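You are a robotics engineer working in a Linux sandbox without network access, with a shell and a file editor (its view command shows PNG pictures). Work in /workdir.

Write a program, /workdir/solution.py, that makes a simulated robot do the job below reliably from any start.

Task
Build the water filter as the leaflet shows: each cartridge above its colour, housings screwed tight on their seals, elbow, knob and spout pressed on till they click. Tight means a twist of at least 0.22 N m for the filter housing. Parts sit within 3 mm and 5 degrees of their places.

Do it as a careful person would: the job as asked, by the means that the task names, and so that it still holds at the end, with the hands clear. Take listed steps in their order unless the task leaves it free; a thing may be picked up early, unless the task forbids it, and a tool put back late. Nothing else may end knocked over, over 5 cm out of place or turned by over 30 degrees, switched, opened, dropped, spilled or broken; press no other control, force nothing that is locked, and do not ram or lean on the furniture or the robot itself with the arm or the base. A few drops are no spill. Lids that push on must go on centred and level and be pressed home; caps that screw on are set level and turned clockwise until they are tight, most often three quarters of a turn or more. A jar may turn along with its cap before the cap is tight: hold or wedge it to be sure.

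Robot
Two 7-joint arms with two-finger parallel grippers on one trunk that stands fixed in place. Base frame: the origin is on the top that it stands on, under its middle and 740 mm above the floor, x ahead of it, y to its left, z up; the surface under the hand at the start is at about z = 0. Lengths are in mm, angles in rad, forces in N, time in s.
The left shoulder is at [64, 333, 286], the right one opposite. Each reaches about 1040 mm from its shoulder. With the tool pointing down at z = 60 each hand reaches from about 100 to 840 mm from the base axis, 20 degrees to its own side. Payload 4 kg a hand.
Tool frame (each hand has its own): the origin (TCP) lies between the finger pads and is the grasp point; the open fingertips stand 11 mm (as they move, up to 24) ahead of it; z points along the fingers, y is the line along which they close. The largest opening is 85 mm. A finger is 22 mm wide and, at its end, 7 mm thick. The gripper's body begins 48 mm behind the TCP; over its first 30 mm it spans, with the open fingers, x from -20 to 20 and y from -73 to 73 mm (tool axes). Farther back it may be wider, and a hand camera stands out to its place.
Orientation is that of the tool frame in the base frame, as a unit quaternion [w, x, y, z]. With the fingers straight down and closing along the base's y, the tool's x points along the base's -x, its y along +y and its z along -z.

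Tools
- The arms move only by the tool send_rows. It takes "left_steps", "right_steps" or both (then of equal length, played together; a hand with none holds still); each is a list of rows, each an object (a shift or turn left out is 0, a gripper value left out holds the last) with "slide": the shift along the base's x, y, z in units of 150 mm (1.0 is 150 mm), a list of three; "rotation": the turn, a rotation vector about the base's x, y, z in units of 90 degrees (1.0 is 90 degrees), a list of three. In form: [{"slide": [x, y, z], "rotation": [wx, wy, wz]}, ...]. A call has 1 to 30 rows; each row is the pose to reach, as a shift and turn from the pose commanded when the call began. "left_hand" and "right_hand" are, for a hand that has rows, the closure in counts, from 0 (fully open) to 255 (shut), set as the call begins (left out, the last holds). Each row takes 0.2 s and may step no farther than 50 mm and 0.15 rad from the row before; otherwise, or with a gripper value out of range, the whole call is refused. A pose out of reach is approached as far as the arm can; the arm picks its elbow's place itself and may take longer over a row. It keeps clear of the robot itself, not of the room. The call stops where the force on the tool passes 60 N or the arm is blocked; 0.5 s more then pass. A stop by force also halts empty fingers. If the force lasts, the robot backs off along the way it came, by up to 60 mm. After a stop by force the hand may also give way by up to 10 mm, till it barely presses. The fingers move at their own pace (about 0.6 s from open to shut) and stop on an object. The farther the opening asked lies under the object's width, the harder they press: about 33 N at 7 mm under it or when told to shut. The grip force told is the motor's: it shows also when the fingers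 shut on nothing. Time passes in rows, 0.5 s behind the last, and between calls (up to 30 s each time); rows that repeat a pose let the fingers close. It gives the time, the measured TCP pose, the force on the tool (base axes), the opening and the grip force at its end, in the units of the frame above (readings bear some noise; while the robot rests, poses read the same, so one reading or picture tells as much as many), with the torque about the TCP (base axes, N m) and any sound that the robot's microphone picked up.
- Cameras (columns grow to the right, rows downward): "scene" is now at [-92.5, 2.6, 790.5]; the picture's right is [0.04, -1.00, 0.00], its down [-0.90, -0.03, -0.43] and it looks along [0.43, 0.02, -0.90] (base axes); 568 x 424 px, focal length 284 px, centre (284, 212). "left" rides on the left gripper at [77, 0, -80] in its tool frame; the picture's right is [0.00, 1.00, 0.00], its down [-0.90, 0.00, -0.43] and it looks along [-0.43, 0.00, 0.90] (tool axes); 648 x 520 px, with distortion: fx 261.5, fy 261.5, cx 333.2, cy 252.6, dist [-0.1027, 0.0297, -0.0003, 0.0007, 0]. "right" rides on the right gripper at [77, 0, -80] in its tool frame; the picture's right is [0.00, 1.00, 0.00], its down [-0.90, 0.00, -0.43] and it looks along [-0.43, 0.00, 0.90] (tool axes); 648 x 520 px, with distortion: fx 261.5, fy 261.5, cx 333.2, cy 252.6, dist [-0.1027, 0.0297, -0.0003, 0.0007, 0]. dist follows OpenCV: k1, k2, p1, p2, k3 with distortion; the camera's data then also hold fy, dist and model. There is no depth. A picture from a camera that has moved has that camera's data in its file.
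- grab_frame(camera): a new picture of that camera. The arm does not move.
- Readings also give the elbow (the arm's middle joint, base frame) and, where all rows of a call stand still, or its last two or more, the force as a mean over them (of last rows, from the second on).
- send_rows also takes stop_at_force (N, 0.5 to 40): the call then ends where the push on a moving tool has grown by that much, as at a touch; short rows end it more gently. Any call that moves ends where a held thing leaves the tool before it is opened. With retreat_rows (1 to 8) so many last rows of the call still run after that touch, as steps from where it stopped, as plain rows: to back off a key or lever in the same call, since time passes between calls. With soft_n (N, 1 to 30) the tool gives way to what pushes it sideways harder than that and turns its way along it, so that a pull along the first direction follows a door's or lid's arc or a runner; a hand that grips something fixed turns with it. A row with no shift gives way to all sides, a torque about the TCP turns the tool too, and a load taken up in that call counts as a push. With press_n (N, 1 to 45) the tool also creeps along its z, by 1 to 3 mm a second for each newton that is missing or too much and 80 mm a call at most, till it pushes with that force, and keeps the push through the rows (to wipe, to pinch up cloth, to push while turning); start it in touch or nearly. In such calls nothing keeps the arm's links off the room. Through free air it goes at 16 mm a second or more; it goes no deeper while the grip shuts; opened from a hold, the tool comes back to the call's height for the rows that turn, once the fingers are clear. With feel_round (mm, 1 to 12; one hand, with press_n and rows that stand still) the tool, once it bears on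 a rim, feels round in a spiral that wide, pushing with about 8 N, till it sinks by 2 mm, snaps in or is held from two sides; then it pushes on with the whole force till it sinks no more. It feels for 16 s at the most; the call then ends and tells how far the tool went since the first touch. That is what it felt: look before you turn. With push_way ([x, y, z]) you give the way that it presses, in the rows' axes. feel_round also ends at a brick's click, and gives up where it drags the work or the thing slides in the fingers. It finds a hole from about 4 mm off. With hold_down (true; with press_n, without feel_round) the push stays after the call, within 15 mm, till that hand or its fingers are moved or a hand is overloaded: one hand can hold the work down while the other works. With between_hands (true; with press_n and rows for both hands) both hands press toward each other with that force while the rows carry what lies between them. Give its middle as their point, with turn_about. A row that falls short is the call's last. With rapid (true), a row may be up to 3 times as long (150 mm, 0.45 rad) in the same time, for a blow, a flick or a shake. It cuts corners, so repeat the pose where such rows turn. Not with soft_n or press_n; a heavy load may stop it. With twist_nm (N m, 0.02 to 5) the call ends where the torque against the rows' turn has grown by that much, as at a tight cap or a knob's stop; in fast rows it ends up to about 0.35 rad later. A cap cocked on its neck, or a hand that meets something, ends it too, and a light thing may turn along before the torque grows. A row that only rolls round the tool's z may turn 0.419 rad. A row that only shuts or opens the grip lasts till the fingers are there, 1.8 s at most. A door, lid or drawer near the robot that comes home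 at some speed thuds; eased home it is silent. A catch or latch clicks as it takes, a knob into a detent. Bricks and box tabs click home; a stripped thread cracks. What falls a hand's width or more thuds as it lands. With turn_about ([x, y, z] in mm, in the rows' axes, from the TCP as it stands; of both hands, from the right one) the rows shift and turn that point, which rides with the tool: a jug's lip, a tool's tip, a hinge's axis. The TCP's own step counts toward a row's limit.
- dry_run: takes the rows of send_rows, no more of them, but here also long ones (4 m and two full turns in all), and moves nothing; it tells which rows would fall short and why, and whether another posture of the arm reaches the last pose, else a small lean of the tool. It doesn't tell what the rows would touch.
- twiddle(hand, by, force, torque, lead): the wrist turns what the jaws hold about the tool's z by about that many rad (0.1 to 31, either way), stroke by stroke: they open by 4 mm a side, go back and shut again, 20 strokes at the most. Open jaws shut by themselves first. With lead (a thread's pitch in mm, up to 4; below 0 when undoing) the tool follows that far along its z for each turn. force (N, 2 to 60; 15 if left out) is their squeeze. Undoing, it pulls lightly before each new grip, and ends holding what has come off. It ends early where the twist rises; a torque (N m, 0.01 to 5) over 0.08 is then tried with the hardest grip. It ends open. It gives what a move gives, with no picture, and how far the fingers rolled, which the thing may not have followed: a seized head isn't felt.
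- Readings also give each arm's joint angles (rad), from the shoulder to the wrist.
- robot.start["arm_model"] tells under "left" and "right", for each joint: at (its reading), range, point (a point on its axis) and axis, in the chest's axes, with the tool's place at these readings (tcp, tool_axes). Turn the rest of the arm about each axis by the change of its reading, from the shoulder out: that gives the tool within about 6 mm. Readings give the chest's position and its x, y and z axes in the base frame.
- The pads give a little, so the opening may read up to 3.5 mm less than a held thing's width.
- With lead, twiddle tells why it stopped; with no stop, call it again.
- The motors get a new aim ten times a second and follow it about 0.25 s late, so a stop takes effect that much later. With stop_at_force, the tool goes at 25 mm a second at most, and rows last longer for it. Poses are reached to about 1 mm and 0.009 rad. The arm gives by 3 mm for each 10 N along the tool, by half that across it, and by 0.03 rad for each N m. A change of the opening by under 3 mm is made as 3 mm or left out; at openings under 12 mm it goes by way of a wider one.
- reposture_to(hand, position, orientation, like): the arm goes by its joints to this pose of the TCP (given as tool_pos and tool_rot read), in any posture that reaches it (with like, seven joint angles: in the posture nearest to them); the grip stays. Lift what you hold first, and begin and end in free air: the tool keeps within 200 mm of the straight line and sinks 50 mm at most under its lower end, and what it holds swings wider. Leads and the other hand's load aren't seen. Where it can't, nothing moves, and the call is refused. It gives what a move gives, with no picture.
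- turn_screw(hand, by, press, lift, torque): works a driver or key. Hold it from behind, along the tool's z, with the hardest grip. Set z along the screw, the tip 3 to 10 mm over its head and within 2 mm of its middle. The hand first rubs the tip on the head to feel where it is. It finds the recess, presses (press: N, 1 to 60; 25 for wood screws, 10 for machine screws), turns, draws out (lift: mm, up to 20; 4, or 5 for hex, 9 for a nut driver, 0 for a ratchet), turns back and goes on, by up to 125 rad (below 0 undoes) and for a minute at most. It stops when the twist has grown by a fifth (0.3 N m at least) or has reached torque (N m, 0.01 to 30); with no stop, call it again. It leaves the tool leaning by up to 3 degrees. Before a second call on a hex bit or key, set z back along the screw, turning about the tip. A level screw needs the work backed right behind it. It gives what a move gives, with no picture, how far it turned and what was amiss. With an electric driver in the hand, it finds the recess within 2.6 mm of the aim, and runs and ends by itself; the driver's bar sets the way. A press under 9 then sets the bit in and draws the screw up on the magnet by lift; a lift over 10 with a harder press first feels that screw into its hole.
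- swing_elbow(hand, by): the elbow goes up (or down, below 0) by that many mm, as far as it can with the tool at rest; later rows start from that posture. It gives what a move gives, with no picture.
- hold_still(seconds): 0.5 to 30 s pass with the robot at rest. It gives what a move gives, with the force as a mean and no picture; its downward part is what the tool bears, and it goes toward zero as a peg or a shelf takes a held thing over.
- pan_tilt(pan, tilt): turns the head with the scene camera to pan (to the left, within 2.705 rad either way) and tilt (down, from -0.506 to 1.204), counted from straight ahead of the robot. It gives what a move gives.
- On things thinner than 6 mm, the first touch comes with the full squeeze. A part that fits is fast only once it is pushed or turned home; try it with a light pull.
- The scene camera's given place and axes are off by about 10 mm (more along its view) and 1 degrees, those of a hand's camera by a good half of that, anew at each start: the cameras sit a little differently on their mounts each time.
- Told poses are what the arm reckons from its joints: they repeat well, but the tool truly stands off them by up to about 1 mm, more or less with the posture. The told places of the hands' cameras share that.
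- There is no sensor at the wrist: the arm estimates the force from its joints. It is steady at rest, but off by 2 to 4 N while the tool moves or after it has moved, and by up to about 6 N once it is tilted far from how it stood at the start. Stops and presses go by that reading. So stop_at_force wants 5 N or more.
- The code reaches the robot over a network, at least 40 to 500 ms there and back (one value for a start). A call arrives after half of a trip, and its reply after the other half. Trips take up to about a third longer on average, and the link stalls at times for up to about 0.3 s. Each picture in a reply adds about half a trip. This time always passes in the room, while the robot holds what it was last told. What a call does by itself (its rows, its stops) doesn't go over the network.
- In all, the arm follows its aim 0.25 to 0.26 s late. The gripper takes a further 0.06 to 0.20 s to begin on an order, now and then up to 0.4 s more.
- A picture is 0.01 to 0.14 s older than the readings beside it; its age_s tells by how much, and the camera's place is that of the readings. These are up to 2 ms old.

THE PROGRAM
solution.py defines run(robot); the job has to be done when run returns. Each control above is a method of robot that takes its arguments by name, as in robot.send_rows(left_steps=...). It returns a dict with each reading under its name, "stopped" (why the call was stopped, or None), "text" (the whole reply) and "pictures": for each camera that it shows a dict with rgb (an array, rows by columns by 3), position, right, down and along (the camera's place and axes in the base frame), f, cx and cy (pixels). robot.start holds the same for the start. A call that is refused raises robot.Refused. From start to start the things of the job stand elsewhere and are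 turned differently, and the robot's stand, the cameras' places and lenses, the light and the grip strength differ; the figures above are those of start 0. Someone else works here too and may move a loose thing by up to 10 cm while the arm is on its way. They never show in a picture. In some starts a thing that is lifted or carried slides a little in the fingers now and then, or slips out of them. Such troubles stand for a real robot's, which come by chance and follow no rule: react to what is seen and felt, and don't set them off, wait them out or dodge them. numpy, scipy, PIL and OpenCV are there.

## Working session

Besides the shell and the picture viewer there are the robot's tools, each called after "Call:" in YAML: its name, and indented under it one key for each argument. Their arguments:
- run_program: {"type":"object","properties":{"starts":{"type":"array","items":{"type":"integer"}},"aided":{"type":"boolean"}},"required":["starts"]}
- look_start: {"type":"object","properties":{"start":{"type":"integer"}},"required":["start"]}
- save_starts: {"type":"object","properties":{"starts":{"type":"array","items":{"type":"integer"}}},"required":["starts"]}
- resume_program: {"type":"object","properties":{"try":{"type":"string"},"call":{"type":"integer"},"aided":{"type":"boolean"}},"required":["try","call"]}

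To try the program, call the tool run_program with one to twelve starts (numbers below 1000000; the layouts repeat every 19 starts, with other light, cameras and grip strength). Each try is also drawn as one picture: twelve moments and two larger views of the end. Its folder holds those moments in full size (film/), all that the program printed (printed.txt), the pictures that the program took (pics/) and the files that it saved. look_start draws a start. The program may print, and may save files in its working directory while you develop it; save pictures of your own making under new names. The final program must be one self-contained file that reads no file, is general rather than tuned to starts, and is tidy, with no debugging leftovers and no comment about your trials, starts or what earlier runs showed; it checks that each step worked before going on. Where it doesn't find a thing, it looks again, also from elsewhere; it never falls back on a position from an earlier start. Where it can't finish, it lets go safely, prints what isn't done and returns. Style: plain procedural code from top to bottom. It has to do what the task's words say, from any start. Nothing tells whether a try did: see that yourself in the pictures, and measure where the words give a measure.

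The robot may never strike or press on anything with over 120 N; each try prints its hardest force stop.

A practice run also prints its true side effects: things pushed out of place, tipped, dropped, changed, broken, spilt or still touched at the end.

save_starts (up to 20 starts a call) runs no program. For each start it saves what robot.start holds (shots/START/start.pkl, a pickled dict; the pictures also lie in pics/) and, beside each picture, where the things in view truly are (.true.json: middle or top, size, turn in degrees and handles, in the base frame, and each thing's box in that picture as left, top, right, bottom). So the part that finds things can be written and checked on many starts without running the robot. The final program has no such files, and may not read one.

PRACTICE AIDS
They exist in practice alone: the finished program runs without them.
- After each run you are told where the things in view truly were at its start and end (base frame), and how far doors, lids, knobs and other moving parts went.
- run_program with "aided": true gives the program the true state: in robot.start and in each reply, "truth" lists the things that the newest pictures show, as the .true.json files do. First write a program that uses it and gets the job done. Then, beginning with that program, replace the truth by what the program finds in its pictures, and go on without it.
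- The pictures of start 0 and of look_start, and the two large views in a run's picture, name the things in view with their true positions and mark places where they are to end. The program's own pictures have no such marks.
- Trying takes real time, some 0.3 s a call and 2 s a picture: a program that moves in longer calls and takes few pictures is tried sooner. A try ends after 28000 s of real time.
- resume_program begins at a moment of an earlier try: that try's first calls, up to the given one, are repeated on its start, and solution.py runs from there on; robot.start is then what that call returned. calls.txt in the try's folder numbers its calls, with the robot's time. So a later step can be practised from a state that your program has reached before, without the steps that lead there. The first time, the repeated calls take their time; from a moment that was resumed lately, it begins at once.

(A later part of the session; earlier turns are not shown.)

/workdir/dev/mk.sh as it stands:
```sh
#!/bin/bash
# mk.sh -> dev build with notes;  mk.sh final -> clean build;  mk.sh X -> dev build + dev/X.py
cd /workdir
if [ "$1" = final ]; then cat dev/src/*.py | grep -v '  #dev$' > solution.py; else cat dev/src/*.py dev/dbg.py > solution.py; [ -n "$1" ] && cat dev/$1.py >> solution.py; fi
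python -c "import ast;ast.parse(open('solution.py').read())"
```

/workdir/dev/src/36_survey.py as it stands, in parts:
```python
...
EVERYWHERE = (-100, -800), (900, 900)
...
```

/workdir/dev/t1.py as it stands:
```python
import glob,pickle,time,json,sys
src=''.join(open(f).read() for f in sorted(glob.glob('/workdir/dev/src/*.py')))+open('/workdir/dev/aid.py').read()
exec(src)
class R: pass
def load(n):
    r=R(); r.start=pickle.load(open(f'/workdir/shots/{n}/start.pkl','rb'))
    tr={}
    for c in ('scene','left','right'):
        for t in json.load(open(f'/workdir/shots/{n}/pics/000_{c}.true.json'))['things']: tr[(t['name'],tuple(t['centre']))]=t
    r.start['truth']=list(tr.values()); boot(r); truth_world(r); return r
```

```bash
cd /workdir/dev; cat src/50_job.py
```

```text
# ---------------------------------------------------------------- handling parts

DOWN = [0, 0, -1]
ENTRY = {"seal": 8, "cartridge": 16, "housing": 6, "knob": 12, "elbow": 14, "spout": 14}  # a part meets its place this high


def refind(hand, thing):
    """Measures a part from where the hand is; gives up the approach if it or a neighbour has been moved."""
    view = look(hand)
    moved = [other for other in S.things if other.kind in TAKES and other.pose is not None and other.seat is None
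             and other is not thing and seems_gone(other, view)]
    before = middle_of(thing.kind, thing.pose)
    if not confirm(thing, [view]):
        moved.append(thing)
    ray = unit(before - eye(view)[:3, 3])
    along = (middle_of(thing.kind, thing.pose) - before) @ ray
    if ray[2] > -0.67 and abs(along) < 5:  # a low view tells little of how far off the part is
        thing.pose = shift(*-along * ray) @ thing.pose
    for other in moved:
        lose(other)
    if moved:
        raise Setback(f"the {moved[0].name} is not where it was")


def pick_up(thing, pick):
    hand, grip = pick.hand, pick.grip
    S.hand = hand
    set_width(hand, pick.opening)
    travel(hand, pick.joints, back(thing.pose @ pick.hold, 50))
    for distance in (25, 0):
        refind(hand, thing)
        tool = back(thing.pose @ pick.hold, distance)
        if glide(hand, tool, 6, stop_at_force=25)["stopped"] and np.linalg.norm(tool_pose(hand)[:3, 3] - tool[:3, 3]) > 3:
            lose(thing)
            raise Setback(f"the hand met something on its way to the {thing.name}")
    if thing.kind == "seal" and abs(pick.hold[2, 1]) < 0.1:  # the fingertips go down till they just touch what the seal lies on
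        glide(hand, back(tool, -2), 1)
        send(hand, [(max(tool_pose(hand)[2, 3] - back(tool, -2)[2, 3], 0) * UP, np.zeros(3))])
    set_width(hand, 0)
    if abs(width_of(hand) - grip.width - 1) > 4:
        set_width(hand, pick.opening)
        lose(thing)
        raise Setback(f"the {thing.name} was not gripped as meant")
    view, tool = look(hand), tool_pose(hand)
    thing.pose, thing.width = tool @ inverse(pick.hold), width_of(hand)
    if thing.kind != "seal":  # a seal centres itself between the pads
        confirm(thing, [view], 1)
    thing.in_hand = thing.looks = inverse(tool) @ thing.pose
    thing.pose, thing.fallen, thing.taken_at, S.held[hand], S.clicked = None, False, tool, thing, False
    if thing.kind != "seal":
        thing.looks = fit_held(hand, view, thing.in_hand)[0]
    note("looks", thing, tool @ thing.looks, 0)  #dev
    glide(hand, shift(z=50) @ tool, 8)


def fit_held(hand, view, start, slip=(0, 0, 0), swing=0.5):
    """Fits the held part's pose in the tool's frame, from a start that has slipped between the pads: along x and z,
    and about y. Also gives the share of its outline that fits, less a toll for how far it has slipped."""
    thing, tool = S.held[hand], tool_pose(hand)
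    pinch = shift(z=tip_reach(thing.width) - 8)
    slipped = pinch @ shift(slip[0], 0, slip[1]) @ turn("y", slip[2]) @ inverse(pinch) @ start
    pose, share = fit([view], thing, tool @ slipped, [1, 0.3, 1, 0.3, swing, 0.3], (6, 4, 3, 2, 2), tool @ pinch)
    change = inverse(tool @ pinch) @ pose @ inverse(thing.looks) @ pinch
    toll = min(0.01 * np.linalg.norm(change[:3, 3]), 0.08) + min(0.02 * angle_between(change[:3, 2], UP), 0.14)
    return inverse(tool) @ pose, share - toll


def measure_seal(hand, view):
    """Looks how a held seal has swung about the place where it is pinched."""
    seal, tool = S.held[hand], tool_pose(hand)
    pinch = tool @ shift(z=tip_reach(7) - 2.5)
    fits = [fit([view], seal, pinch @ turn("x", swing) @ inverse(pinch) @ tool @ seal.looks, [0.3, 0.3, 0.4, 6, 3, 2],
                (6, 4, 3, 2, 2), pinch) for swing in (0, -8, 8)]
    pose, share = best_of(fits)
    note("held prior", seal, tool @ seal.looks, 0)  #dev
    note("held fit", seal, pose, share)  #dev
    if share > 0.6:
        seal.in_hand, view.held = inverse(tool) @ pose, [(seal, pose)]


def measure_held(hand, view):
    """Looks whether the part has slid or swung between the fingers since it was gripped, and allows for that."""
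    thing, tool = S.held[hand], tool_pose(hand)
    if thing.kind == "seal":
        return measure_seal(hand, view)
    unmoved = fit([view], thing, tool @ thing.looks, np.full(6, 0.01), (2,))[1]
    fits = [fit_held(hand, view, thing.looks)]
    for reach, enough in ((6, 0.8), (24, 0.5)):
        if max(unmoved, best_of(fits)[1]) < enough:
            slides = range(-reach, reach + 1, 6)
            fits += [fit_held(hand, view, thing.looks, (x, z, 0)) for x, z in product(slides, slides) if 0 < np.hypot(x, z) < reach + 4]
            fits += [fit_held(hand, view, start, (0, 0, angle), 2)
                     for start in (thing.looks, best_of(fits)[0]) for angle in (0, -7, 7, -14, 14, -22, 22)]
    looks, share = best_of(fits)
    note(f"held {len(fits)} prior", thing, tool @ thing.in_hand, unmoved)  #dev
    if share > max(unmoved + 0.08, 0.3):
        thing.in_hand, thing.looks = looks @ inverse(thing.looks) @ thing.in_hand, looks
        view.held = [(thing, tool @ looks)]
        note("SLID", thing, tool @ thing.in_hand, share)  #dev


def carry(hand, targets, costs, support, tries=2):
    """Takes the held part over the best of the targets, lines it up just above it, and gives that target."""
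    thing = S.held[hand]
    measure_held(hand, look(hand))
    put = choose_put(hand, thing, thing.in_hand, thing.width, targets, costs)
    if not put:
        raise Setback(f"the {thing.name} cannot be put down as it is held")
    target = put.target
    travel(hand, put.joints, shift(z=RISE[thing.kind]) @ target @ inverse(thing.in_hand))
    if support is None and thing.kind not in ROUND and target[2, 2] > 0.9:
        support = S.board
    low = ENTRY[thing.kind] * (support is not None) + 4
    for height in (low + 4, low):
        view = look(hand)
        measure_held(hand, view)
        if support:
            before = support.pose
            seen = confirm(support, [view], 0.7, 0.3)
            if not seen and not (tries and relocate(support)):
                raise Setback(f"the {support.name} is not where it was")
            target = support.pose @ inverse(before) @ target
            if not seen:
                return carry(hand, [target], np.zeros(1), support, tries - 1)
        tool = target @ inverse(thing.in_hand)
        glide(hand, shift(z=max(tool_pose(hand)[2, 3] - tool[2, 3], height)) @ tool)
        glide(hand, shift(z=height) @ tool, 8)
    return target, support


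def height_over(hand, target):
    return (tool_pose(hand) @ S.held[hand].in_hand)[2, 3] - target[2, 3]


def press(hand, force, **options):
    send(hand, stand_still(8), press_n=force, push_way=DOWN, **options)


def lower(hand, target, into_hole):
    """Sets the held part down, feeling for the hole if it meets a rim."""
    thing = S.held[hand]
    glide(hand, shift(z=-1) @ target @ inverse(thing.in_hand), 1.5, stop_at_force=8)
    if height_over(hand, target) > 1.5 and not S.clicked:
        press(hand, 6)
    if into_hole and height_over(hand, target) > ENTRY[thing.kind] / 2 and not S.clicked:
        press(hand, 10, feel_round=5)
    if height_over(hand, target) > 8 and not S.clicked:
        measure_held(hand, look(hand))
        if height_over(hand, target) > 8:
            raise Setback(f"the {thing.name} does not go down into its place")


def let_go(hand, pose, spare=10):
    thing, S.held[hand] = S.held[hand], None
    thing.pose = pose
    set_width(hand, thing.width + spare)


def draw_back(hand):
    glide(hand, back(tool_pose(hand), 50), 10)


def set_aside(hand, targets, costs):
    """Leaves the held part at one of these resting places."""
    thing = S.held[hand]
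    target, support = carry(hand, targets, costs, None)
    try:
        lower(hand, target, support is not None)
    except Setback:
        S.furniture.append(rod(target[:3, 3] * [1, 1, 0], target[:3, 3] + 10 * UP, 25))  # something unseen stands there
        raise
    let_go(hand, shift(z=-target[2, 3]) @ target if thing.kind == "seal" else target)
    draw_back(hand)
    refind(hand, thing)


def get_clear():
    """After a setback: takes the working hand out of what it was in, and sets down what it holds."""
    hand = S.hand
    thing, tool = S.held[hand], tool_pose(hand)
    if thing:
        if tool[2, 3] < 250:
            glide(hand, shift(z=RISE[thing.kind]) @ tool, 8)
        set_aside(hand, *resting_places(thing, thing.taken_at @ thing.in_hand))
    elif tool[2, 3] < 200:
        draw_back(hand)


def give_up():
    """Leaves the hands empty; a part that finds no resting place is set down on what is under it."""
    try:
        get_clear()
    except Setback:
        hand = S.hand
        if S.held[hand]:
            glide(hand, shift(z=-tool_pose(hand)[2, 3]) @ tool_pose(hand), 5, stop_at_force=8)
            let_go(hand, None)
        draw_back(hand)


# ---------------------------------------------------------------- seating parts

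def seal_as_it_lies(hand, seal):
    """How a seal is seen round its neck, flat on the deck or hung askew on the rim, and the share of its outline that fits."""
    view = look(hand)
    confirm(S.base, [view], 1)
    fits = [fit([view], seal, seal.pose, [0.7, 0.7, 0.3, 0.3, 0.3, 0.1], (4, 3, 2, 2))]
    for angle, (out, up, tilt) in product(range(0, 360, 45), ((0, 10, 14), (-3, 13.5, 24))):
        hung = seal.pose @ turn("z", angle) @ shift(out, 0, up) @ turn("y", -tilt) @ shift(z=-2.7)
        fits.append(fit([view], seal, hung, [1, 1, 2, 6, 6, 0.1], (4, 3, 2, 2)))
    note(f"flat {fits[0][1]:.2f}", seal, *best_of(fits))  #dev
    return best_of(fits)


def pat(hand, seal, angle):
    """Presses a seal's high side, which lies in that direction, down to the rim, then outward and on down the neck."""
    ways = list(product((0, 180), (0, -15, 15)))
    tools = [shift(*seal.pose[:3, 3] + 45 * UP) @ turn("z", angle + 90 + flip) @ turn("y", 180 - tilt) @ shift(z=-tip_reach(38))
             for flip, tilt in ways]
    set_width(hand, 38)
    if go_to_one_of(hand, tools, [abs(tilt) / 3 for _, tilt in ways], 5):
        above = tool_pose(hand)
        glide(hand, shift(z=-28) @ above, 2.5, stop_at_force=10)
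        set_width(hand, 46)
        glide(hand, shift(z=-39) @ above, 2, stop_at_force=10)
        glide(hand, shift(z=25) @ above, 10)


def seat_seal(hand, seal, target):
    """Hooks the seal's far side over the neck, draws it snug, levels it and lets it drop. If it hangs askew, pats it down."""
    level = hooked(target, seal.in_hand, 0, 0)
    near_side = (level @ seal.in_hand)[2, 3] + 2.5
    last_tilt = np.clip(1.35 * (near_side - NECK_TOP + 2.5), 0, 10)  # keeps the far side under the rim
    note(f"VAR lean {np.degrees(np.arcsin(abs(seal.looks[1, 2]))):.0f} near {near_side:.1f} tilt {last_tilt:.1f}")  #dev
    for tilt, beyond, height, step in ((14, 4.5, 8, 8), (14, 4.5, 0, 2), (14, -1.5, 0, 1), (last_tilt, -3, 0, 0.5)):
        glide(hand, shift(z=height) @ hooked(target, seal.in_hand, tilt, beyond), step)
    let_go(hand, shift(z=DECK - target[2, 3]) @ target, 7)
    seal.seat = inverse(S.base.pose) @ seal.pose
    glide(hand, shift(z=65) @ level, 8)
    for pats_left in range(4, -1, -1):
        pose, share = seal_as_it_lies(hand, seal)
        if share > 0.6 and middle_of("seal", pose)[2] < DECK + 7:
            return
        if share < 0.4 or not pats_left:
            break
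        pat(hand, seal, heading(-pose[:3, 2]))
    lose(seal)
    raise Setback("the seal does not lie flat round its neck")


def seat_cartridge(hand, cartridge, target):
    lower(hand, target, True)
    press(hand, 8)
    let_go(hand, target)
    draw_back(hand)


def roll(hand, angle):
    tool = tool_pose(hand)
    send(hand, [(np.zeros(3), tool[:3, 2] * angle * k / 8) for k in range(1, 9)])


def seat_housing(hand, housing, target):
    """Sets the housing level on the thread and turns it clockwise till it is tight, which takes two turns."""
    lower(hand, target, True)
    let_go(hand, target)
    grips = [target @ grip.tool for grip in grips_of("housing")[0]]
    glide(hand, min(grips, key=lambda tool: angle_between(tool[:3, 0], tool_pose(hand)[:3, 0])))
    rolled = 0
    for _ in range(4):
        reply = call("twiddle", hand=hand, by=16, force=30, torque=0.35, lead=3)
        rolled += reply["fingers rolled"]
        if "torque asked for" in str(reply["stopped"]) and rolled > 11.5:
            break
        if rolled > 25:
            break
    if not 11.5 < rolled <= 25:
        call("twiddle", hand=hand, by=-min(rolled + 2, 16), force=30, lead=-3)
        set_width(hand, 70)
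        raise Setback("the housing does not come tight")
    housing.pose = shift(z=-6) @ target
    if joints_of(hand)[6] * S.arms[hand].axes[6] @ S.arms[hand].tool[:3, 2] > 2.5:  # the wrist is near its stop
        roll(hand, -0.4)
    set_width(hand, 0)
    roll(hand, 0.2)
    set_width(hand, 70)
    draw_back(hand)


def press_till_click(hand, forces):
    for force in forces:
        if not S.clicked:
            press(hand, force)


def press_home(hand, part, target):
    """Presses a part home with the grip, and lets go; if the fingers slide first, presses with their tips on its shoulder."""
    press_till_click(hand, (16, 22, 28))
    tool = tool_pose(hand)
    let_go(hand, shift(z=-1) @ target)
    draw_back(hand)
    if not S.clicked:
        if part.kind == "spout":
            tool = shift(z=38) @ target @ inverse(part.in_hand)
            glide(hand, back(tool, 50))
            glide(hand, tool, 8)
            set_width(hand, 13)
        else:
            top = target @ shift(z=points_of(part.kind)[:, 2].max())
            set_width(hand, 0)
            glide(hand, shift(*(top[:3, 3] - tool[:3, 3] - (tip_reach(0) + 4) * tool[:3, 2])) @ tool, 8)
        press_till_click(hand, (20, 30, 40))
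        glide(hand, shift(z=6) @ tool_pose(hand), 3)
        set_width(hand, 35)
        draw_back(hand)
    if not S.clicked:
        raise Setback(f"the {part.name} did not click")


def turn_of(part):
    """By how many degrees a pressed-on part is seen to be turned from the way in which it should point."""
    views = look_round(*part.pose[:2, 3])
    confirm(S.base, views, 1.5)
    fits = [fit(views, part, part.pose @ turn("z", angle), [0.5, 0.5, 0.5, 0.3, 0.3, 10], (4, 3, 2, 2), part.pose)
            for angle in (0, -8, 8, -16, 16)]
    pose, share = best_of(fits)
    note("turn", part, pose, share)  #dev
    return heading((inverse(part.pose) @ pose)[:3, 0]) * (share > 0.45)


def seat_click(hand, part, target):
    """Presses a part on till it clicks. If it then points the wrong way, turns it about its stem and presses it home again."""
    lower(hand, target, True)
    joints = joints_of(hand)
    press_home(hand, part, target)
    part.seat = inverse(S.base.pose) @ part.pose
    for _ in range(0 if part.kind in ROUND else 3):
        angle = turn_of(part)
        if abs(angle) < 3:
            break
        tool = part.pose @ turn("z", angle) @ inverse(part.in_hand)
        set_width(hand, part.width + 10)
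        travel(hand, converge(hand, joints[None], back(tool, 50), 6)[0][0], back(tool, 50))
        glide(hand, tool, 6, stop_at_force=25)
        set_width(hand, 0)
        glide(hand, part.pose @ turn("z", -1.5 * np.sign(angle)) @ inverse(part.in_hand), 1)
        S.held[hand] = part
        press_home(hand, part, shift(z=1) @ part.pose)


SEATING = {"seal": seat_seal, "cartridge": seat_cartridge, "housing": seat_housing,
           "knob": seat_click, "elbow": seat_click, "spout": seat_click}


def check_seated(hand, part):
    """Looks whether the base has shifted and, for a part that was not felt to go fast, whether it sits in its place."""
    part.seat, views = inverse(S.base.pose) @ part.pose, [look(hand)]
    if not confirm(S.base, views, 1.5):
        relocate(S.base)
    note("seated", part, part.pose, 0)  #dev
    if part.kind != "cartridge":
        return
    for again in (False, True):
        views = look_round(*part.pose[:2, 3]) if again else views
        pose, share = fit(views, part, part.pose, [1, 1, 1, 1.5, 1.5, 5], (6, 4, 3, 2, 2))
        if share > 0.35 and apart(part.kind, pose, part.pose) < 4:
            return
    lose(part)
    raise Setback(f"the {part.name} is not seen in its place")


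def in_the_way(part, goal):
    """Whether a loose part lies where something is to be put."""
    balls = balls_of(part.kind)
    centres = place(part.pose, balls[:, :3]) - goal[:3, 3]
    return ((np.hypot(centres[:, 0], centres[:, 1]) - balls[:, 3] < 27) & (centres[:, 2] > -25)).any()


def fell_into_place(parts, place_on_base):
    """Whether one of these seals lies flat round the neck already."""
    seat = shift(*place_on_base[:2, 3], DECK)
    for part in parts:
        if part.kind == "seal" and apart("seal", part.pose, S.base.pose @ seat) < 4:
            part.seat, part.pose = seat, S.base.pose @ seat
            return True
    return False


def next_move(parts, goals):
    """The part, of some that are alike, that is easiest to take on to the goals, and its next move.

    Other loose parts are moved first if they are in the way, would get walled in, or leave no room for a grip.
    """
    others = [other for other in S.things if other.kind in TAKES and other.pose is not None and other.seat is None
              and other not in parts]
    for other in others:
        walled_in = parts[0].kind == "cartridge" != other.kind and gets_walled_in(other)
        move = (walled_in or in_the_way(other, goals()[0])) and plan_clearing(other)
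        if move:
            return other, move
    options, parts = [], [part for part in parts if in_the_way(part, goals()[0])] or parts
    for part in sorted(parts, key=lambda part: (part.pose[2, 2] < 0.9, distance_between(part, S.base))):
        if not any(move and move.last for _, move in options):
            options.append((part, plan_next_move(part, goals())))
    for other in sorted(others, key=lambda other: distance_between(other, parts[0])):
        if not any(move for _, move in options) and distance_between(other, parts[0]) < 130:
            options.append((other, plan_clearing(other)))
    options = [(part, move) for part, move in options if move] or [(parts[0], plan_clearing(parts[0]))]
    if not options[0][1]:
        raise Setback(f"no grip found for the {parts[0].name}")
    return min(options, key=lambda option: option[1].cost)


def install(name, place_on_base):
    """Takes one of the loose parts of that name to a place on the base and seats it. Tells whether that worked."""
    parts = [part for part in S.things if part.name == name and part.seat is None]

    def goals():
        goal = S.base.pose @ place_on_base
        return turned_round(goal) if parts[0].kind in ROUND else [goal]

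    setbacks, stuck = 0, False
    for _ in range(24):
        S.doubt = 1.5 * max(setbacks - 1, 0)
        try:
            if stuck:
                get_clear()
            stuck = False
            for part in S.things:
                if part.pose is None and (part in parts or part.last_seen is not None):
                    search(part)
            if any(part.seat is not None for part in parts) or fell_into_place(parts, place_on_base):
                return True
            part, move = next_move(parts, goals)
            hand = move.pick.hand
            note(f"move {part.name} {hand} {move.pick.grip.family} open {move.pick.opening} last {move.last} cost {move.cost:.1f}")  #dev
            pick_up(part, move.pick)
            if move.last:
                SEATING[part.kind](hand, part, carry(hand, goals(), np.zeros(len(goals())), S.base)[0])
                check_seated(hand, part)
                return True
            set_aside(hand, move.targets, move.costs)
            parts = [part] if part in parts else parts
        except Setback as why:
            print(f"{name}: {why}")
            note(f"SETBACK {why}")  #dev
            for part in parts:
                if part.seat is not None and not S.clicked:
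                    lose(part)
            setbacks, stuck = setbacks + 1, True
            if setbacks > 8:
                break
    return False


# ---------------------------------------------------------------- the job

THINGS = [("base", "filter base", ("white",)), ("board", "seal board", ("orange",)),
          *[("housing", "housing", ("blue", "bluish"))] * 3,
          *[("cartridge", f"{paint} cartridge", (paint,)) for paint in ("orange", "black", "white")],
          ("knob", "knob", ("red",)), ("elbow", "elbow", ("blue",)), *[("seal", "seal", ("black",))] * 3,
          ("spout", "spout", ("grey",))]


class Thing(Record):
    """A thing on the table. Its pose is None while it is held or lost; its seat is its pose on the base."""
    pose = in_hand = looks = taken_at = width = seat = last_seen = None
    fallen = False


def begin(robot):
    S.robot, S.read, S.dice = robot, dict(robot.start), np.random.default_rng(0)
    S.arms = {hand: learn_arm(robot.start["arm_model"][hand], np.array(robot.start["chest position"])) for hand in HANDS}
    S.tints = {camera: [] for camera in ("scene", *HANDS)}
    S.mounts = {camera: np.zeros(6) for camera in S.tints}
    S.things = [Thing(kind=kind, name=name, paints=paints) for kind, name, paints in THINGS]
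    S.base, S.board = S.things[:2]
    S.held, S.barred = dict.fromkeys(HANDS), {hand: [] for hand in HANDS}
    S.hand, S.clutter, S.doubt, S.clicked = "left", None, 0, False


def steps_of_job(colours):
    """The leaflet's steps: each part's name and where it is let down on the base."""
    return ([("seal", shift(0, y, NECK_TOP + 0.3)) for y in NECKS]
            + [(f"{colour} cartridge", shift(0, y, DECK)) for colour, y in zip(colours, NECKS)]
            + [("housing", shift(0, y, 45)) for y in NECKS]
            + [("knob", shift(*STEM, 39)), ("elbow", shift(*INLET, 37) @ turn("z", 180)),
               ("spout", shift(*OUTLET, 37) @ turn("z", 180))])


def run(robot):
    begin(robot)
    for _ in range(3):
        try:
            find_base_from_head()
            survey()
            steps = steps_of_job(read_bars())
            break
        except Setback as why:
            print("Looking round:", why)
            note(f"SETBACK {why}")  #dev
    else:
        print("Not done: nothing is built")
        return
    while steps and install(*steps[0]):
        steps.pop(0)
    try:
        if steps:
            print("Not done:", ", ".join(name for name, _ in steps))
            give_up()
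        for hand in HANDS:
            park(hand)
    except Setback as why:
        print("Could not draw back:", why)
```

```bash
cd /workdir/dev; ./mk.sh; cat t3.py a2.py c23.py dbg.py; ls ../runs | tail -30; ls worlds finds | head -50
```

```text
# viewer for runs made with dev/dbg.py
exec(open('/workdir/dev/t2.py').read())
import re,os
def note(*a): pass
def note_call(*a): pass
class Run:
    def __init__(s,name):
        s.dir=glob.glob(f'/workdir/runs/{name}')[0]; s.L=pickle.load(open(s.dir+'/log.pkl','rb')); r=R(); r.start=s.L[0]['out']
        if 'arm_model' not in r.start: r.start['arm_model']=pickle.load(open('/workdir/shots/0/start.pkl','rb'))['arm_model']
        begin(r); S.wall=500; S.furniture=[]
        if os.path.exists(s.dir+'/notes.pkl'):
            d=pickle.load(open(s.dir+'/notes.pkl','rb')); s.notes=d['notes']; S.mounts=d['mounts']; S.wall=d['wall']; S.base_place=d['base_place']; s.heights=d['heights']
        else:
            l=[l for l in open(s.dir+'/dbg.txt') if ' mounts ' in l][0]; S.mounts=eval(l[l.index('{'):l.index('}')+1],{'array':np.array})
        s.pics=[i for i,l in enumerate(s.L) if l['name']=='grab_frame']
        for i in s.pics[:16]: s.view(i)
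    def state(s,n):
        for l in s.L[:n+1]:
            if l['out']: S.read.update({k:v for k,v in l['out'].items() if k!='pictures'})
    def view(s,n):
        s.state(n); (c,p),=s.L[n]['out']['pictures'].items(); v=make_view(c,{**p,'rgb':cv2.imdecode(p['rgb'],1)}); v.truth=s.L[n]['out'].get('truth'); return v
    def world(s,nt):
        S.things=[Thing(kind=k,name=n,pose=p,paints=THINGS[i][2]) for i,(k,n,p) in enumerate(nt['world'])]; S.base,S.board=S.things[:2]; S.held=dict.fromkeys(HANDS)
        for h,(k,n,ih,w) in nt['held'].items():
            t=[t for t in S.things if t.name==n and t.pose is None][0]; t.in_hand=ih; t.width=w; S.held[h]=t
    def clutter(s):
        cell=6.; field=ndimage.distance_transform_edt((np.arange(75)+.5)*cell>s.heights[...,None],cell)-cell/2
        S.clutter=SimpleNamespace(origin=np.r_[EVERYWHERE[0],cell/2],cell=cell,field=field.astype(np.float32))
    def show(s,pic,pat='',scale=2,pad=30,crop=True):
        nts=[nt for nt in s.notes if nt['pic']==pic and re.search(pat,nt['text']+' '+nt['name']) and nt['pose'] is not None]
        if nts: s.world(nts[-1])
        v=s.view(pic); T=[]
        for nt in nts:
            c=[t for t in S.things if t.name==nt['name']]; t=min(c,key=lambda t:-1 if t.pose is None else np.linalg.norm(t.pose[:3,3]-nt['pose'][:3,3])); T.append((t,nt['pose']))
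        im=cv2.resize(v.rgb,None,fx=scale,fy=scale,interpolation=cv2.INTER_CUBIC); al=[]
        for t,p in T:
            e=edges_of(v,t,p,2)
            if e:
                al.append(e.spots)
                for u,o,w in zip(e.spots,e.offsets,e.weights): cv2.circle(im,tuple(int(round(x)) for x in (u+.5)*scale-.5),1,(255,0,0) if w>.5 and abs(o)<1.2 else (255,255,0),-1)
        if crop and al:
            al=np.vstack(al); a=np.maximum((al.min(0)-pad)*scale,0).astype(int); b=((al.max(0)+pad)*scale).astype(int); im=im[a[1]:b[1],a[0]:b[0]]
        return im
# replay the survey's thinking on logged views
exec(open('t3.py').read())
def resurvey(name):
    global scan_table
    r=Run(name); begin(S.robot); S.base_place=r_bp=pickle.load(open(r.dir+'/notes.pkl','rb'))['base_place']; S.furniture=[None]
    V=[r.view(i) for i in r.pics]; V=[v for v in V if v.camera!='scene'][:12]
    truth=[t for v in V for t in v.truth]
    scan_table=lambda off=0: V if off==0 else []
    global note
    LOG=[]
    def note(text,thing=None,pose=None,share=0):
        if text.startswith('taken'): LOG.append(f'{thing.name[:5]}{text[5:].replace(" False","")}/{share:.2f}' if float(text.split()[1])<1.4 or 'True' in text else '')
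    t0=time.process_time(); survey(); out=[]
    TN={'housing':'filter housing','seal':'housing seal','white cartridge':'sediment cartridge','black cartridge':'carbon cartridge','orange cartridge':'mineral cartridge','knob':'valve knob','elbow':'inlet elbow','spout':'swivel spout'}
    for t in S.things:
        if t.pose is None: out.append(t.name+' MISSING'); continue
        m=(t.pose@shift(*{'elbow':(8.75,0,21),'spout':(22.5,0,65),'base':(0,0,25),'board':(0,0,12),'housing':(0,0,46),'cartridge':(0,0,40),'knob':(0,0,11.5),'seal':(0,0,2.5)}[t.kind]))[:3,3]
        d=min((m-u['centre'] for u in truth if u['name']==TN.get(t.name,t.name)),key=np.linalg.norm)
        if np.linalg.norm(d)>1.8 or t.kind=='base': out.append(f'{t.name} {d.round(1)}')
    print(name,round(time.process_time()-t0),out,[l for l in LOG if l],flush=True)
    pickle.dump(dict(world=[(t.kind,t.name,t.pose) for t in S.things],heights=S.dev_heights,wall=S.wall,base_place=S.base_place,read=S.read,start=S.robot.start),open(f'worlds/{int(name.split("start")[1])%19}.pkl','wb'))
if __name__=='__main__':
    for n in sys.argv[1:]: resurvey(n)
# hemmed-in parts: is there a clearing move?
exec(open('a3.py').read().split("if __name__")[0])
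rng=np.random.default_rng(int(sys.argv[1]))
for kind in sys.argv[2:]:
  res=[]
  for trial in range(10):
    k=int(rng.integers(19)); wload(k); done=False
    for name,pl in steps_of_job(['white','black','orange']):
        p=[p for p in S.things if p.name==name and p.seat is None][0]
        if p.kind==kind: break
        p.pose=S.base.pose@pl@shift(z={'seal':-18,'housing':-6}.get(p.kind,0)); p.seat=pl
    rs=resting_poses(kind); rest=rs[-1][0] if kind!='seal' else rs[0][0]; rest=rs[rng.integers(len(rs))][0] if kind in('elbow','spout','knob') else rest
    a=rng.choice([90,270]) if trial%2 else rng.uniform(0,360); side=rng.choice([-1,1]); y=rng.uniform(-130,130)
    for x in np.arange(50,200,1.):
        pose=S.base.pose@shift(side*x,y)@turn('z',a)@rest; b=balls_of(kind)
        if room_gap(place(pose,points_of(kind))[None],0,p,table=False)[0]>0.5 and room_gap(place(pose,b[:,:3])[None],b[:,3]*.7,p,table=False)[0]>0: break
    p.pose=pose; t0=time.process_time(); n=len(picks_of(p,pose)); m=plan_clearing(p)
    res.append(f"{k}:x{side*x:.0f},a{a:.0f} n{n} "+(f"{m.cost:.0f}/w{m.pick.grip.width:.0f}/o{m.pick.opening:.0f}" if m else 'FAIL')+f' {time.process_time()-t0:.0f}s')
  print(kind,' | '.join(res),flush=True)

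# ---- dev instrumentation (never in the final build)
import pickle, time
np.set_printoptions(precision=2,suppress=True,linewidth=200)
DBG=SimpleNamespace(f=None,truth={},log=[],t0=time.time(),n=0,pic=0,notes=[])
TRUE_NAME={'housing':'filter housing','seal':'housing seal','white cartridge':'sediment cartridge','black cartridge':'carbon cartridge','orange cartridge':'mineral cartridge','knob':'valve knob','elbow':'inlet elbow','spout':'swivel spout'}
def note(text,thing=None,pose=None,share=0):
    if DBG.f is None: DBG.f=open('dbg.txt','w')
    s=f"{DBG.n:4d} p{DBG.pic:03d} {S.read.get('clock',0):6.1f} {text}"
    if thing is not None:
        DBG.notes.append(dict(n=DBG.n,pic=DBG.pic,text=text,name=thing.name,kind=thing.kind,pose=pose,share=share,world=[(t.kind,t.name,t.pose) for t in S.things],held={h:(t.kind,t.name,t.in_hand,t.width) for h,t in S.held.items() if t}))
        s+=f' {thing.name}'
        if pose is not None:
            m=(pose@shift(*{'elbow':(8.75,0,21),'spout':(22.5,0,65),'base':(0,0,25),'board':(0,0,12),'housing':(0,0,46),'cartridge':(0,0,40),'knob':(0,0,11.5),'seal':(0,0,2.5)}[thing.kind]))[:3,3]
            s+=f" {share:.2f} at {m[0]:.1f},{m[1]:.1f},{m[2]:.1f} tilt {angle_between(pose[:3,2],UP):.1f} yaw {heading(pose[:3,0]):.1f}"
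            c=DBG.truth.get(TRUE_NAME.get(thing.name,thing.name))
            if c:
                t=min(c,key=lambda t:np.linalg.norm(m-t['centre'])); d=m-t['centre']
                s+=f" | err {d[0]:.1f},{d[1]:.1f},{d[2]:.1f} true tilt {t['tilt']} yaw {t['yaw']}"
    DBG.f.write(s+'\n'); DBG.f.flush()
def note_call(name,a,r):
    h=a.get('hand') or ('left' if 'left_steps' in a else 'right')
    opts={k:v for k,v in a.items() if k in('press_n','feel_round','stop_at_force','by','left_hand','right_hand')}
    if r.get('stopped') or r.get('heard') or 'press_n' in a or name=='twiddle' or a.get(h+'_hand')==255:
        note(f"  {name} {h} {opts} p {r[h+'_tool_pos']} F {r[h+'_contact_force']} w {r[h+'_grip_width']} {r.get('heard') or ''} {str(r.get('stopped') or '')[:110]} {r.get('fingers rolled','')}")
class Rec:
    def __init__(s,robot):
        s._r=robot; s.start=robot.start; s.Refused=robot.Refused; DBG.log.append(dict(name='start',args={},out=robot.start)); s.see(robot.start,True)
    def see(s,r,keep):
        new={}
        for t in r.get('truth') or []: new.setdefault(t['name'],[]).append(t)
        for k,v in new.items(): DBG.truth[k]=v+[u for u in DBG.truth.get(k,[]) if len(v)<3 and k in('filter housing','housing seal') and all(np.linalg.norm(np.subtract(u['centre'],w['centre']))>5 for w in v)][:3-len(v)]
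    def __getattr__(s,n):
        f=getattr(s._r,n)
        def g(**k):
            DBG.n+=1
            try: r=f(**k)
            except s.Refused as e:
                DBG.log.append(dict(name=n,args=k,out=None,err=str(e))); note('  REFUSED '+str(e)[:150]); raise
            if n=='grab_frame': DBG.pic=DBG.n; s.see(r,False)
            o=dict(r)
            if o.get('pictures'): o['pictures']={c:{**p,'rgb':cv2.imencode('.png',p['rgb'])[1]} for c,p in o['pictures'].items()}
            DBG.log.append(dict(name=n,args=k,out=o)); return r
        return g
_run=run
def run(robot):
    try: _run(Rec(robot))
    finally:
        pickle.dump(DBG.log,open('log.pkl','wb')); pickle.dump(dict(notes=DBG.notes,mounts=S.mounts,wall=getattr(S,'wall',0),heights=getattr(S,'dev_heights',None),base_place=getattr(S,'base_place',None)),open('notes.pkl','wb')); print('real',round(time.time()-DBG.t0),'cpu',round(time.process_time()))
047_start15
047_start3
047_start8
047_start9
048_start0
048_start1
048_start10
048_start11
048_start12
048_start13
048_start14
048_start15
048_start16
048_start2
048_start3
048_start9
049_start16
050_start12
050_start14
050_start15
050_start16
050_start58
050_start61
050_start62
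050_start63
050_start64
050_start65
050_start74
050_start75
051_start12
finds:
042_start38_542_12.pkl
042_start6_230_11.pkl
042_start6_269_11.pkl
042_start6_308_11.pkl
042_start6_332_13.pkl
046_start10_241_10.pkl
046_start12_202_12.pkl
046_start13_281_11.pkl
046_start13_371_10.pkl
046_start13_482_10.pkl
046_start13_583_10.pkl
046_start13_695_10.pkl
046_start13_920_10.pkl
046_start14_698_8.pkl
046_start17_230_11.pkl
046_start17_354_7.pkl
046_start18_663_3.pkl
046_start6_358_5.pkl
046_start6_746_9.pkl
046_start8_742_9.pkl
046_start8_861_13.pkl
046_start9_255_11.pkl
046_start9_420_6.pkl
046_start9_854_9.pkl
047_start13_222_10.pkl
047_start3_198_12.pkl
047_start3_239_12.pkl
048_start11_305_7.pkl
048_start11_496_4.pkl
048_start12_290_10.pkl
048_start12_376_11.pkl
048_start14_635_8.pkl
048_start16_234_12.pkl
048_start16_349_7.pkl
048_start16_380_7.pkl
048_start16_696_3.pkl
048_start16_858_8.pkl
048_start16_990_9.pkl
048_start1_1740_4.pkl
048_start9_354_5.pkl
048_start9_781_9.pkl
050_start12_275_6.pkl
050_start12_509_2.pkl
050_start12_822_9.pkl
050_start14_582_3.pkl
050_start16_395_11.pkl
050_start16_507_7.pkl
050_start16_644_7.pkl
050_start16_671_7.pkl
```

```bash
cd /workdir/dev; cat t2.py | head -40; cat a3.py; ls worlds; ls ../runs | wc -l; du -sh ../runs; df -h /workdir | tail -1; python - <<'E'
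import json,glob
d=json.load(open(glob.glob('/workdir/shots/0/pics/*scene.true.json')[0]))
for t in (d if isinstance(d,list) else d.get('things',d)): print({k:t[k] for k in t if k in('name','centre','size')})
E
```

```text
exec(open('/workdir/dev/t1.py').read())
SURV=['023_start0','023_start3']+[f'024_start{s}' for s in (1,2,4,9,10,12,14,17)]
def vload(run):
    """views of a logged run; S.true = things by truth"""
    L=pickle.load(open(f'/workdir/runs/{run}/log.pkl','rb')); r=R(); r.start=L[0]['out']; boot(r)
    S.tints={c:[] for c in ('scene',*HANDS)}; S.mounts={c:np.zeros(6) for c in ('scene',*HANDS)}
    V=[]; tr={}
    for l in L:
        o=l['out']
        if not o: continue
        if l['name']!='grab_frame': S.read.update({k:v for k,v in o.items() if k!='pictures'})
        for t in o.get('truth') or []:
            if not any(u['name']==t['name'] and np.linalg.norm(np.subtract(u['centre'],t['centre']))<4 for u in tr.values()): tr[len(tr)]=t
        for c,p in (o.get('pictures') or {}).items(): V.append(make_view(c,p)); V[-1].truth=o.get('truth')
    S.raw=list(tr.values()); S.true=truth_things(S.raw)
    return V
def save(f,im): cv2.imwrite(f,np.ascontiguousarray(np.clip(im,0,255).astype(np.uint8)[:,:,::-1] if im.ndim==3 else np.clip(im,0,255).astype(np.uint8)))
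def tile(ims,c):
    h=max(i.shape[0] for i in ims); w=max(i.shape[1] for i in ims); o=np.zeros((h*((len(ims)+c-1)//c),w*c,3),np.uint8)
    for k,i in enumerate(ims): o[k//c*h:k//c*h+i.shape[0],k%c*w:k%c*w+i.shape[1]]=np.clip(i if i.ndim==3 else i[...,None],0,255)
    return o
def overlay(v,things,scale=3,reach=2,crop=True,pad=20):
    im=cv2.resize(v.rgb,None,fx=scale,fy=scale,interpolation=cv2.INTER_CUBIC); al=[]
    for t in things:
        e=edges_of(v,t,t.pose,reach)
        if e:
            al.append(e.spots)
            for u,n,o,w in zip(e.spots,e.normals,e.offsets,e.weights):
                cv2.circle(im,tuple(int(round(x)) for x in (u+.5)*scale-.5),1,(255,0,0) if w>.5 and abs(o)<1.2 else (255,255,0),-1)
    if crop and al:
        al=np.vstack(al); a=np.maximum((al.min(0)-pad)*scale,0).astype(int); b=((al.max(0)+pad)*scale).astype(int); im=im[a[1]:b[1],a[0]:b[0]]
    return im
def tget(k): return [t for t in S.true if t.kind==k]
def cload(run):
    """views with calibrated mounts and fitted poses"""
    V=vload(run); M=pickle.load(open('/workdir/dev/sf2.pkl','rb'))[2]; P=pickle.load(open('/workdir/dev/sf3.pkl','rb'))[1][run]
    S.mounts=M[run]; S.mounts.setdefault('scene',np.zeros(6))
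    for t in S.true:
        c=[p for n,p in P if n==t.name and np.linalg.norm(p[:3,3]-t.pose[:3,3])<20]
        if c: t.pose=c[0]
# offline job on a surveyed world
exec(open('t3.py').read())
def wload(k):
    f=f'worlds/{k}.pkl'
    if not os.path.exists(f):
        d=sorted(g for g in glob.glob('/workdir/runs/027_start*') if int(g.split('start')[1])%19==k)[0]
        n=pickle.load(open(d+'/notes.pkl','rb')); L=pickle.load(open(d+'/log.pkl','rb')); rd={}
        for l in L:
            if l['out']: rd.update({a:b for a,b in l['out'].items() if a!='pictures'})
        pickle.dump(dict(world=[x for x in n['notes'] if x['text']=='found'][-1]['world'],heights=n['heights'],wall=n['wall'],base_place=n['base_place'],read=rd,start=L[0]['out']),open(f,'wb'))
    w=pickle.load(open(f,'rb')); r=R(); r.start=w['start']; begin(r); S.read=dict(w['read']); S.wall=w['wall']; S.base_place=w['base_place']
    for t,(a,b,p) in zip(S.things,w['world']): t.pose=p
    r.heights=w['heights']; Run.clutter(r); S.heights=w['heights']; x=S.base_place[0]; S.furniture=[block((x+380,-900,0),(1200,900,1200))]
def offline(k,verbose=False):
    wload(k); out=[]; T=0
    for name,pl in steps_of_job(['white','black','orange']):
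        parts=[p for p in S.things if p.name==name and p.seat is None]
        goals=lambda: turned_round(S.base.pose@pl) if parts[0].kind in ROUND else [S.base.pose@pl]
        s=name[:5]+':'; t0=time.process_time()
        for _ in range(6):
            try: part,m=next_move(parts,goals)
            except Setback as e: s+='FAIL'; part=parts[0]; break
            put=choose_put(m.pick.hand,part,inverse(m.pick.hold),m.pick.grip.width,m.targets,m.costs)
            s+=f'{m.pick.hand[0]}{m.pick.grip.tilt}({m.cost:.0f})'; S.read[m.pick.hand+'_joint angles']=put.joints
            if m.last: break
            part.pose=put.target; parts=[part] if part in parts else parts; s+='<'+part.name[:5]+'>' if part not in parts else ''
        part.pose=S.base.pose@pl@shift(z={'seal':-18,'housing':-6}.get(part.kind,0)); part.seat=pl; dt=time.process_time()-t0
        out.append(s+(f'[{dt:.0f}s]' if dt>8 else ''))
    print(k,' '.join(out),flush=True)
if __name__=='__main__':
    for k in sys.argv[1:]: offline(int(k))
0.pkl
1.pkl
10.pkl
11.pkl
12.pkl
13.pkl
14.pkl
15.pkl
16.pkl
17.pkl
18.pkl
2.pkl
3.pkl
4.pkl
5.pkl
6.pkl
7.pkl
8.pkl
9.pkl
134
8.3G	../runs
/dev/vda        252G   12G   71G  14% /
{'name': 'housing seal', 'centre': [253.0, 78.0, 19.0], 'size': [53.0, 53.0, 5.0]}
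{'name': 'sediment cartridge', 'centre': [411.0, -310.0, 40.0], 'size': [33.0, 33.0, 80.0]}
{'name': 'housing seal', 'centre': [254.0, -7.0, 19.0], 'size': [53.0, 53.0, 5.0]}
{'name': 'carbon cartridge', 'centre': [97.0, 16.0, 40.0], 'size': [33.0, 33.0, 80.0]}
{'name': 'housing seal', 'centre': [255.0, -92.0, 19.0], 'size': [53.0, 53.0, 5.0]}
{'name': 'mineral cartridge', 'centre': [263.0, -244.0, 40.0], 'size': [33.0, 33.0, 80.0]}
{'name': 'filter housing', 'centre': [437.0, 371.0, 26.0], 'size': [54.0, 54.0, 92.0]}
{'name': 'filter housing', 'centre': [345.0, 261.0, 26.0], 'size': [54.0, 54.0, 92.0]}
{'name': 'filter housing', 'centre': [239.0, 303.0, 26.0], 'size': [54.0, 54.0, 92.0]}
{'name': 'inlet elbow', 'centre': [169.0, -48.0, 8.0], 'size': [18.0, 35.0, 42.0]}
{'name': 'valve knob', 'centre': [473.0, -189.0, 12.0], 'size': [27.0, 27.0, 23.0]}
{'name': 'swivel spout', 'centre': [452.0, -253.0, 9.0], 'size': [23.0, 68.0, 130.0]}
{'name': 'filter base', 'centre': [365.0, 10.0, 25.0], 'size': [330.0, 90.0, 50.0]}
{'name': 'seal board', 'centre': [254.0, -7.0, 12.0], 'size': [340.0, 68.0, 24.0]}
{'name': 'filter leaflet', 'centre': [610.0, 123.0, 133.0], 'size': [420.0, 193.0, 265.0]}
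{'name': 'tap cover', 'centre': [400.0, -385.0, 19.0], 'size': [48.0, 48.0, 38.0]}
```

```bash
cd /workdir/dev; cat > g1.py <<'E'
exec(open('t3.py').read())
KN={'filter housing','housing seal','sediment cartridge','carbon cartridge','mineral cartridge','valve knob','inlet elbow','swivel spout','filter base','seal board'}
best={}
for d in sorted(glob.glob('/workdir/runs/04[2-9]_start*')+glob.glob('/workdir/runs/050_start*')):
    if os.path.exists(d+'/notes.pkl'): best[int(d.split('start')[1])%19]=d
for k in sorted(best):
    d=best[k]; n=pickle.load(open(d+'/notes.pkl','rb')); L=pickle.load(open(d+'/log.pkl','rb')); T={}
    for l in L[:260]:
        for t in (l['out'] or {}).get('truth') or []:
            if t['name'] not in KN: T.setdefault((t['name'],round(t['centre'][0]/30),round(t['centre'][1]/30)),t)
    H=n['heights']; s=f"{k} {d[14:]} base {n['base_place'].round()}: "
    if H is None: print(s,'no heights'); continue
    for t in T.values():
        i,j=((np.array(t['centre'][:2])-EVERYWHERE[0])/6).round().astype(int)
        s+=f"{t['name']} {np.round(t['centre']).astype(int)} {np.round(t['size']).astype(int)} h={H[i-2:i+3,j-2:j+3].max():.0f} | "
    print(s)
E
python g1.py
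```

```text
0 048_start0 base [379.  13.]: filter leaflet [610 123 133] [420 193 265] h=238 | tap cover [ 400 -385   19] [48 48 38] h=48 | new tap cartridge [ 243 -395   37] [26 29 74] h=126 | knurled clamp ring [ 320 -390   12] [41 41 24] h=153 | slip washer [ 240 -460    3] [29 29  5] h=12 | tap leaflet [ 609 -500  133] [420 193 265] h=251 | tap handle [ 450 -495   13] [100  40  26] h=153 | 
1 050_start58 base [265.   1.]: filter leaflet [511  29 133] [420 193 265] h=251 | tap cover [ 300 -385   19] [48 48 38] h=48 | knurled clamp ring [ 220 -390   12] [41 41 24] h=66 | tap leaflet [ 509 -500  133] [420 193 265] h=251 | tap handle [ 350 -495   13] [100  40  26] h=48 | new tap cartridge [ 143 -395   37] [26 29 74] h=153 | slip washer [ 140 -460    3] [29 29  5] h=30 | 
2 048_start2 base [392.  63.]: filter leaflet [564  55 133] [420 193 265] h=251 | tap cover [ 400 -335   19] [48 48 38] h=48 | new tap cartridge [ 243 -345   37] [26 29 74] h=126 | knurled clamp ring [ 320 -340   12] [41 41 24] h=126 | slip washer [ 240 -410    3] [29 29  5] h=30 | tap handle [ 450 -445   13] [100  40  26] h=200 | tap leaflet [ 609 -450  133] [420 193 265] h=251 | 
3 048_start3 base [367. 377.]: tap cover [400 -35  19] [48 48 38] h=48 | knurled clamp ring [320 -40  12] [41 41 24] h=153 | new tap cartridge [243 -45  37] [26 29 74] h=153 | tap handle [ 450 -145   13] [100  40  26] h=200 | slip washer [ 240 -110    3] [29 29  5] h=48 | tap leaflet [ 609 -150  133] [420 193 265] h=238 | heat stop ring [ 240 -175    3] [27 27  6] h=48 | filter leaflet [610 386 133] [420 193 265] h=238 | 
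4 050_start61 base [365.  73.]: filter leaflet [612  78 133] [420 193 265] h=251 | tap cover [ 400 -335   19] [48 48 38] h=-0 | new tap cartridge [ 244 -345   37] [26 29 74] h=126 | knurled clamp ring [ 320 -340   12] [41 41 24] h=66 | slip washer [ 240 -410    3] [29 29  5] h=-0 | tap handle [ 450 -445   13] [100  40  26] h=30 | tap leaflet [ 609 -450  133] [420 193 265] h=238 | heat stop ring [ 240 -475    3] [27 27  6] h=30 | 
5 050_start62 base [349.  73.]: filter leaflet [609  60 133] [420 193 265] h=238 | tap cover [ 400 -335   19] [48 48 38] h=12 | new tap cartridge [ 244 -345   37] [26 29 74] h=126 | knurled clamp ring [ 320 -340   12] [41 41 24] h=66 | slip washer [ 240 -410    3] [29 29  5] h=30 | tap handle [ 450 -445   13] [100  40  26] h=200 | tap leaflet [ 609 -450  133] [420 193 265] h=238 | 
6 050_start63 base [351. 115.]: filter leaflet [609 110 133] [420 193 265] h=251 | tap cover [ 400 -285   19] [48 48 38] h=48 | new tap cartridge [ 243 -295   37] [26 29 74] h=126 | knurled clamp ring [ 320 -290   12] [41 41 24] h=66 | slip washer [ 240 -360    3] [29 29  5] h=30 | tap handle [ 450 -395   13] [100  40  26] h=200 | tap leaflet [ 609 -400  133] [420 193 265] h=251 | 
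7 050_start64 base [379.  51.]: filter leaflet [609  60 133] [420 193 265] h=238 | tap cover [ 400 -335   19] [48 48 38] h=48 | new tap cartridge [ 244 -345   37] [26 29 74] h=126 | knurled clamp ring [ 320 -340   12] [41 41 24] h=126 | slip washer [ 240 -410    3] [29 29  5] h=12 | tap handle [ 450 -445   13] [100  40  26] h=48 | tap leaflet [ 609 -450  133] [420 193 265] h=251 | 
8 050_start65 base [398.  45.]: filter leaflet [607  84 133] [420 193 265] h=251 | new tap cartridge [ 243 -345   37] [26 29 74] h=126 | knurled clamp ring [ 320 -340   12] [41 41 24] h=66 | tap cover [ 400 -335   19] [48 48 38] h=12 | slip washer [ 240 -410    3] [29 29  5] h=30 | tap handle [ 450 -445   13] [100  40  26] h=200 | tap leaflet [ 609 -450  133] [420 193 265] h=251 | 
9 048_start9 base [377.  45.]: filter leaflet [605 116 133] [420 193 265] h=251 | new tap cartridge [ 244 -345   37] [26 29 74] h=126 | knurled clamp ring [ 320 -340   12] [41 41 24] h=126 | tap cover [ 400 -335   19] [48 48 38] h=48 | slip washer [ 240 -410    3] [29 29  5] h=30 | tap handle [ 450 -445   13] [100  40  26] h=200 | tap leaflet [ 609 -450  133] [420 193 265] h=251 | 
10 048_start10 base [325. 217.]: filter leaflet [496 166 133] [420 193 265] h=238 | tap cover [ 350 -185   19] [48 48 38] h=48 | knurled clamp ring [ 270 -190   12] [41 41 24] h=153 | tap leaflet [ 559 -300  133] [420 193 265] h=251 | new tap cartridge [ 193 -195   37] [26 29 74] h=126 | tap handle [ 400 -295   13] [100  40  26] h=200 | slip washer [ 190 -260    3] [29 29  5] h=-0 | 
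11 048_start11 base [392.  75.]: filter leaflet [621 121 133] [420 193 265] h=238 | new tap cartridge [ 244 -295   37] [26 29 74] h=126 | knurled clamp ring [ 320 -290   12] [41 41 24] h=66 | tap cover [ 400 -285   19] [48 48 38] h=12 | slip washer [ 240 -360    3] [29 29  5] h=12 | tap handle [ 450 -395   13] [100  40  26] h=30 | tap leaflet [ 609 -400  133] [420 193 265] h=251 | heat stop ring [ 240 -425    3] [27 27  6] h=30 | 
12 050_start12 base [377. 267.]: tap cover [ 400 -135   19] [48 48 38] h=48 | knurled clamp ring [ 320 -140   12] [41 41 24] h=126 | new tap cartridge [ 243 -145   37] [26 29 74] h=126 | slip washer [ 240 -210    3] [29 29  5] h=12 | heat stop ring [ 240 -275    3] [27 27  6] h=30 | tap handle [ 450 -245   13] [100  40  26] h=48 | tap leaflet [ 609 -250  133] [420 193 265] h=238 | filter leaflet [609 260 133] [420 193 265] h=238 | 
13 048_start13 base [319. 139.]: filter leaflet [567  96 133] [420 193 265] h=238 | tap cover [ 350 -285   19] [48 48 38] h=48 | knurled clamp ring [ 270 -290   12] [41 41 24] h=153 | new tap cartridge [ 194 -295   37] [26 29 74] h=126 | tap handle [ 400 -395   13] [100  40  26] h=200 | slip washer [ 190 -360    3] [29 29  5] h=30 | tap leaflet [ 559 -400  133] [420 193 265] h=251 | 
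14 050_start14 base [369. 271.]: filter leaflet [583 328 133] [420 193 265] h=251 | tap cover [ 400 -135   19] [48 48 38] h=12 | knurled clamp ring [ 320 -140   12] [41 41 24] h=126 | new tap cartridge [ 243 -145   37] [26 29 74] h=153 | slip washer [ 240 -210    3] [29 29  5] h=30 | tap handle [ 450 -245   13] [100  40  26] h=48 | tap leaflet [ 609 -250  133] [420 193 265] h=238 | 
15 050_start15 base [383.  57.]: filter leaflet [595  68 133] [420 193 265] h=251 | tap cover [ 400 -335   19] [48 48 38] h=48 | new tap cartridge [ 244 -345   37] [26 29 74] h=126 | knurled clamp ring [ 320 -340   12] [41 41 24] h=126 | slip washer [ 240 -410    3] [29 29  5] h=30 | tap handle [ 450 -445   13] [100  40  26] h=200 | tap leaflet [ 609 -450  133] [420 193 265] h=251 | 
16 050_start16 base [388. 357.]: tap cover [428 -46  19] [48 48 38] h=-0 | knurled clamp ring [348 -53  12] [41 41 24] h=48 | new tap cartridge [243 -45  37] [26 29 74] h=126 | tap handle [ 450 -145   13] [100  40  26] h=30 | slip washer [ 240 -110    3] [29 29  5] h=12 | tap leaflet [ 609 -150  133] [420 193 265] h=238 | heat stop ring [ 240 -175    3] [27 27  6] h=30 | filter leaflet [617 333 133] [420 193 265] h=251 | worn tap cartridge [ 238 -240   37] [26 29 74] h=126 | scrap tray [ 245 -355   11] [90 90 22] h=126 | 
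17 050_start74 base [341. 263.]: tap cover [ 400 -135   19] [48 48 38] h=48 | knurled clamp ring [ 320 -140   12] [41 41 24] h=66 | new tap cartridge [ 243 -145   37] [26 29 74] h=126 | filter leaflet [611 259 133] [420 193 265] h=238 | slip washer [ 240 -210    3] [29 29  5] h=30 | tap handle [ 450 -245   13] [100  40  26] h=48 | tap leaflet [ 609 -250  133] [420 193 265] h=251 | 
18 050_start75 base [325.  15.]: filter leaflet [559  10 133] [420 193 265] h=251 | tap cover [ 350 -385   19] [48 48 38] h=48 | knurled clamp ring [ 270 -390   12] [41 41 24] h=153 | new tap cartridge [ 193 -395   37] [26 29 74] h=126 | tap handle [ 400 -495   13] [100  40  26] h=200 | slip washer [ 190 -460    3] [29 29  5] h=30 | tap leaflet [ 559 -500  133] [420 193 265] h=251 | 
```

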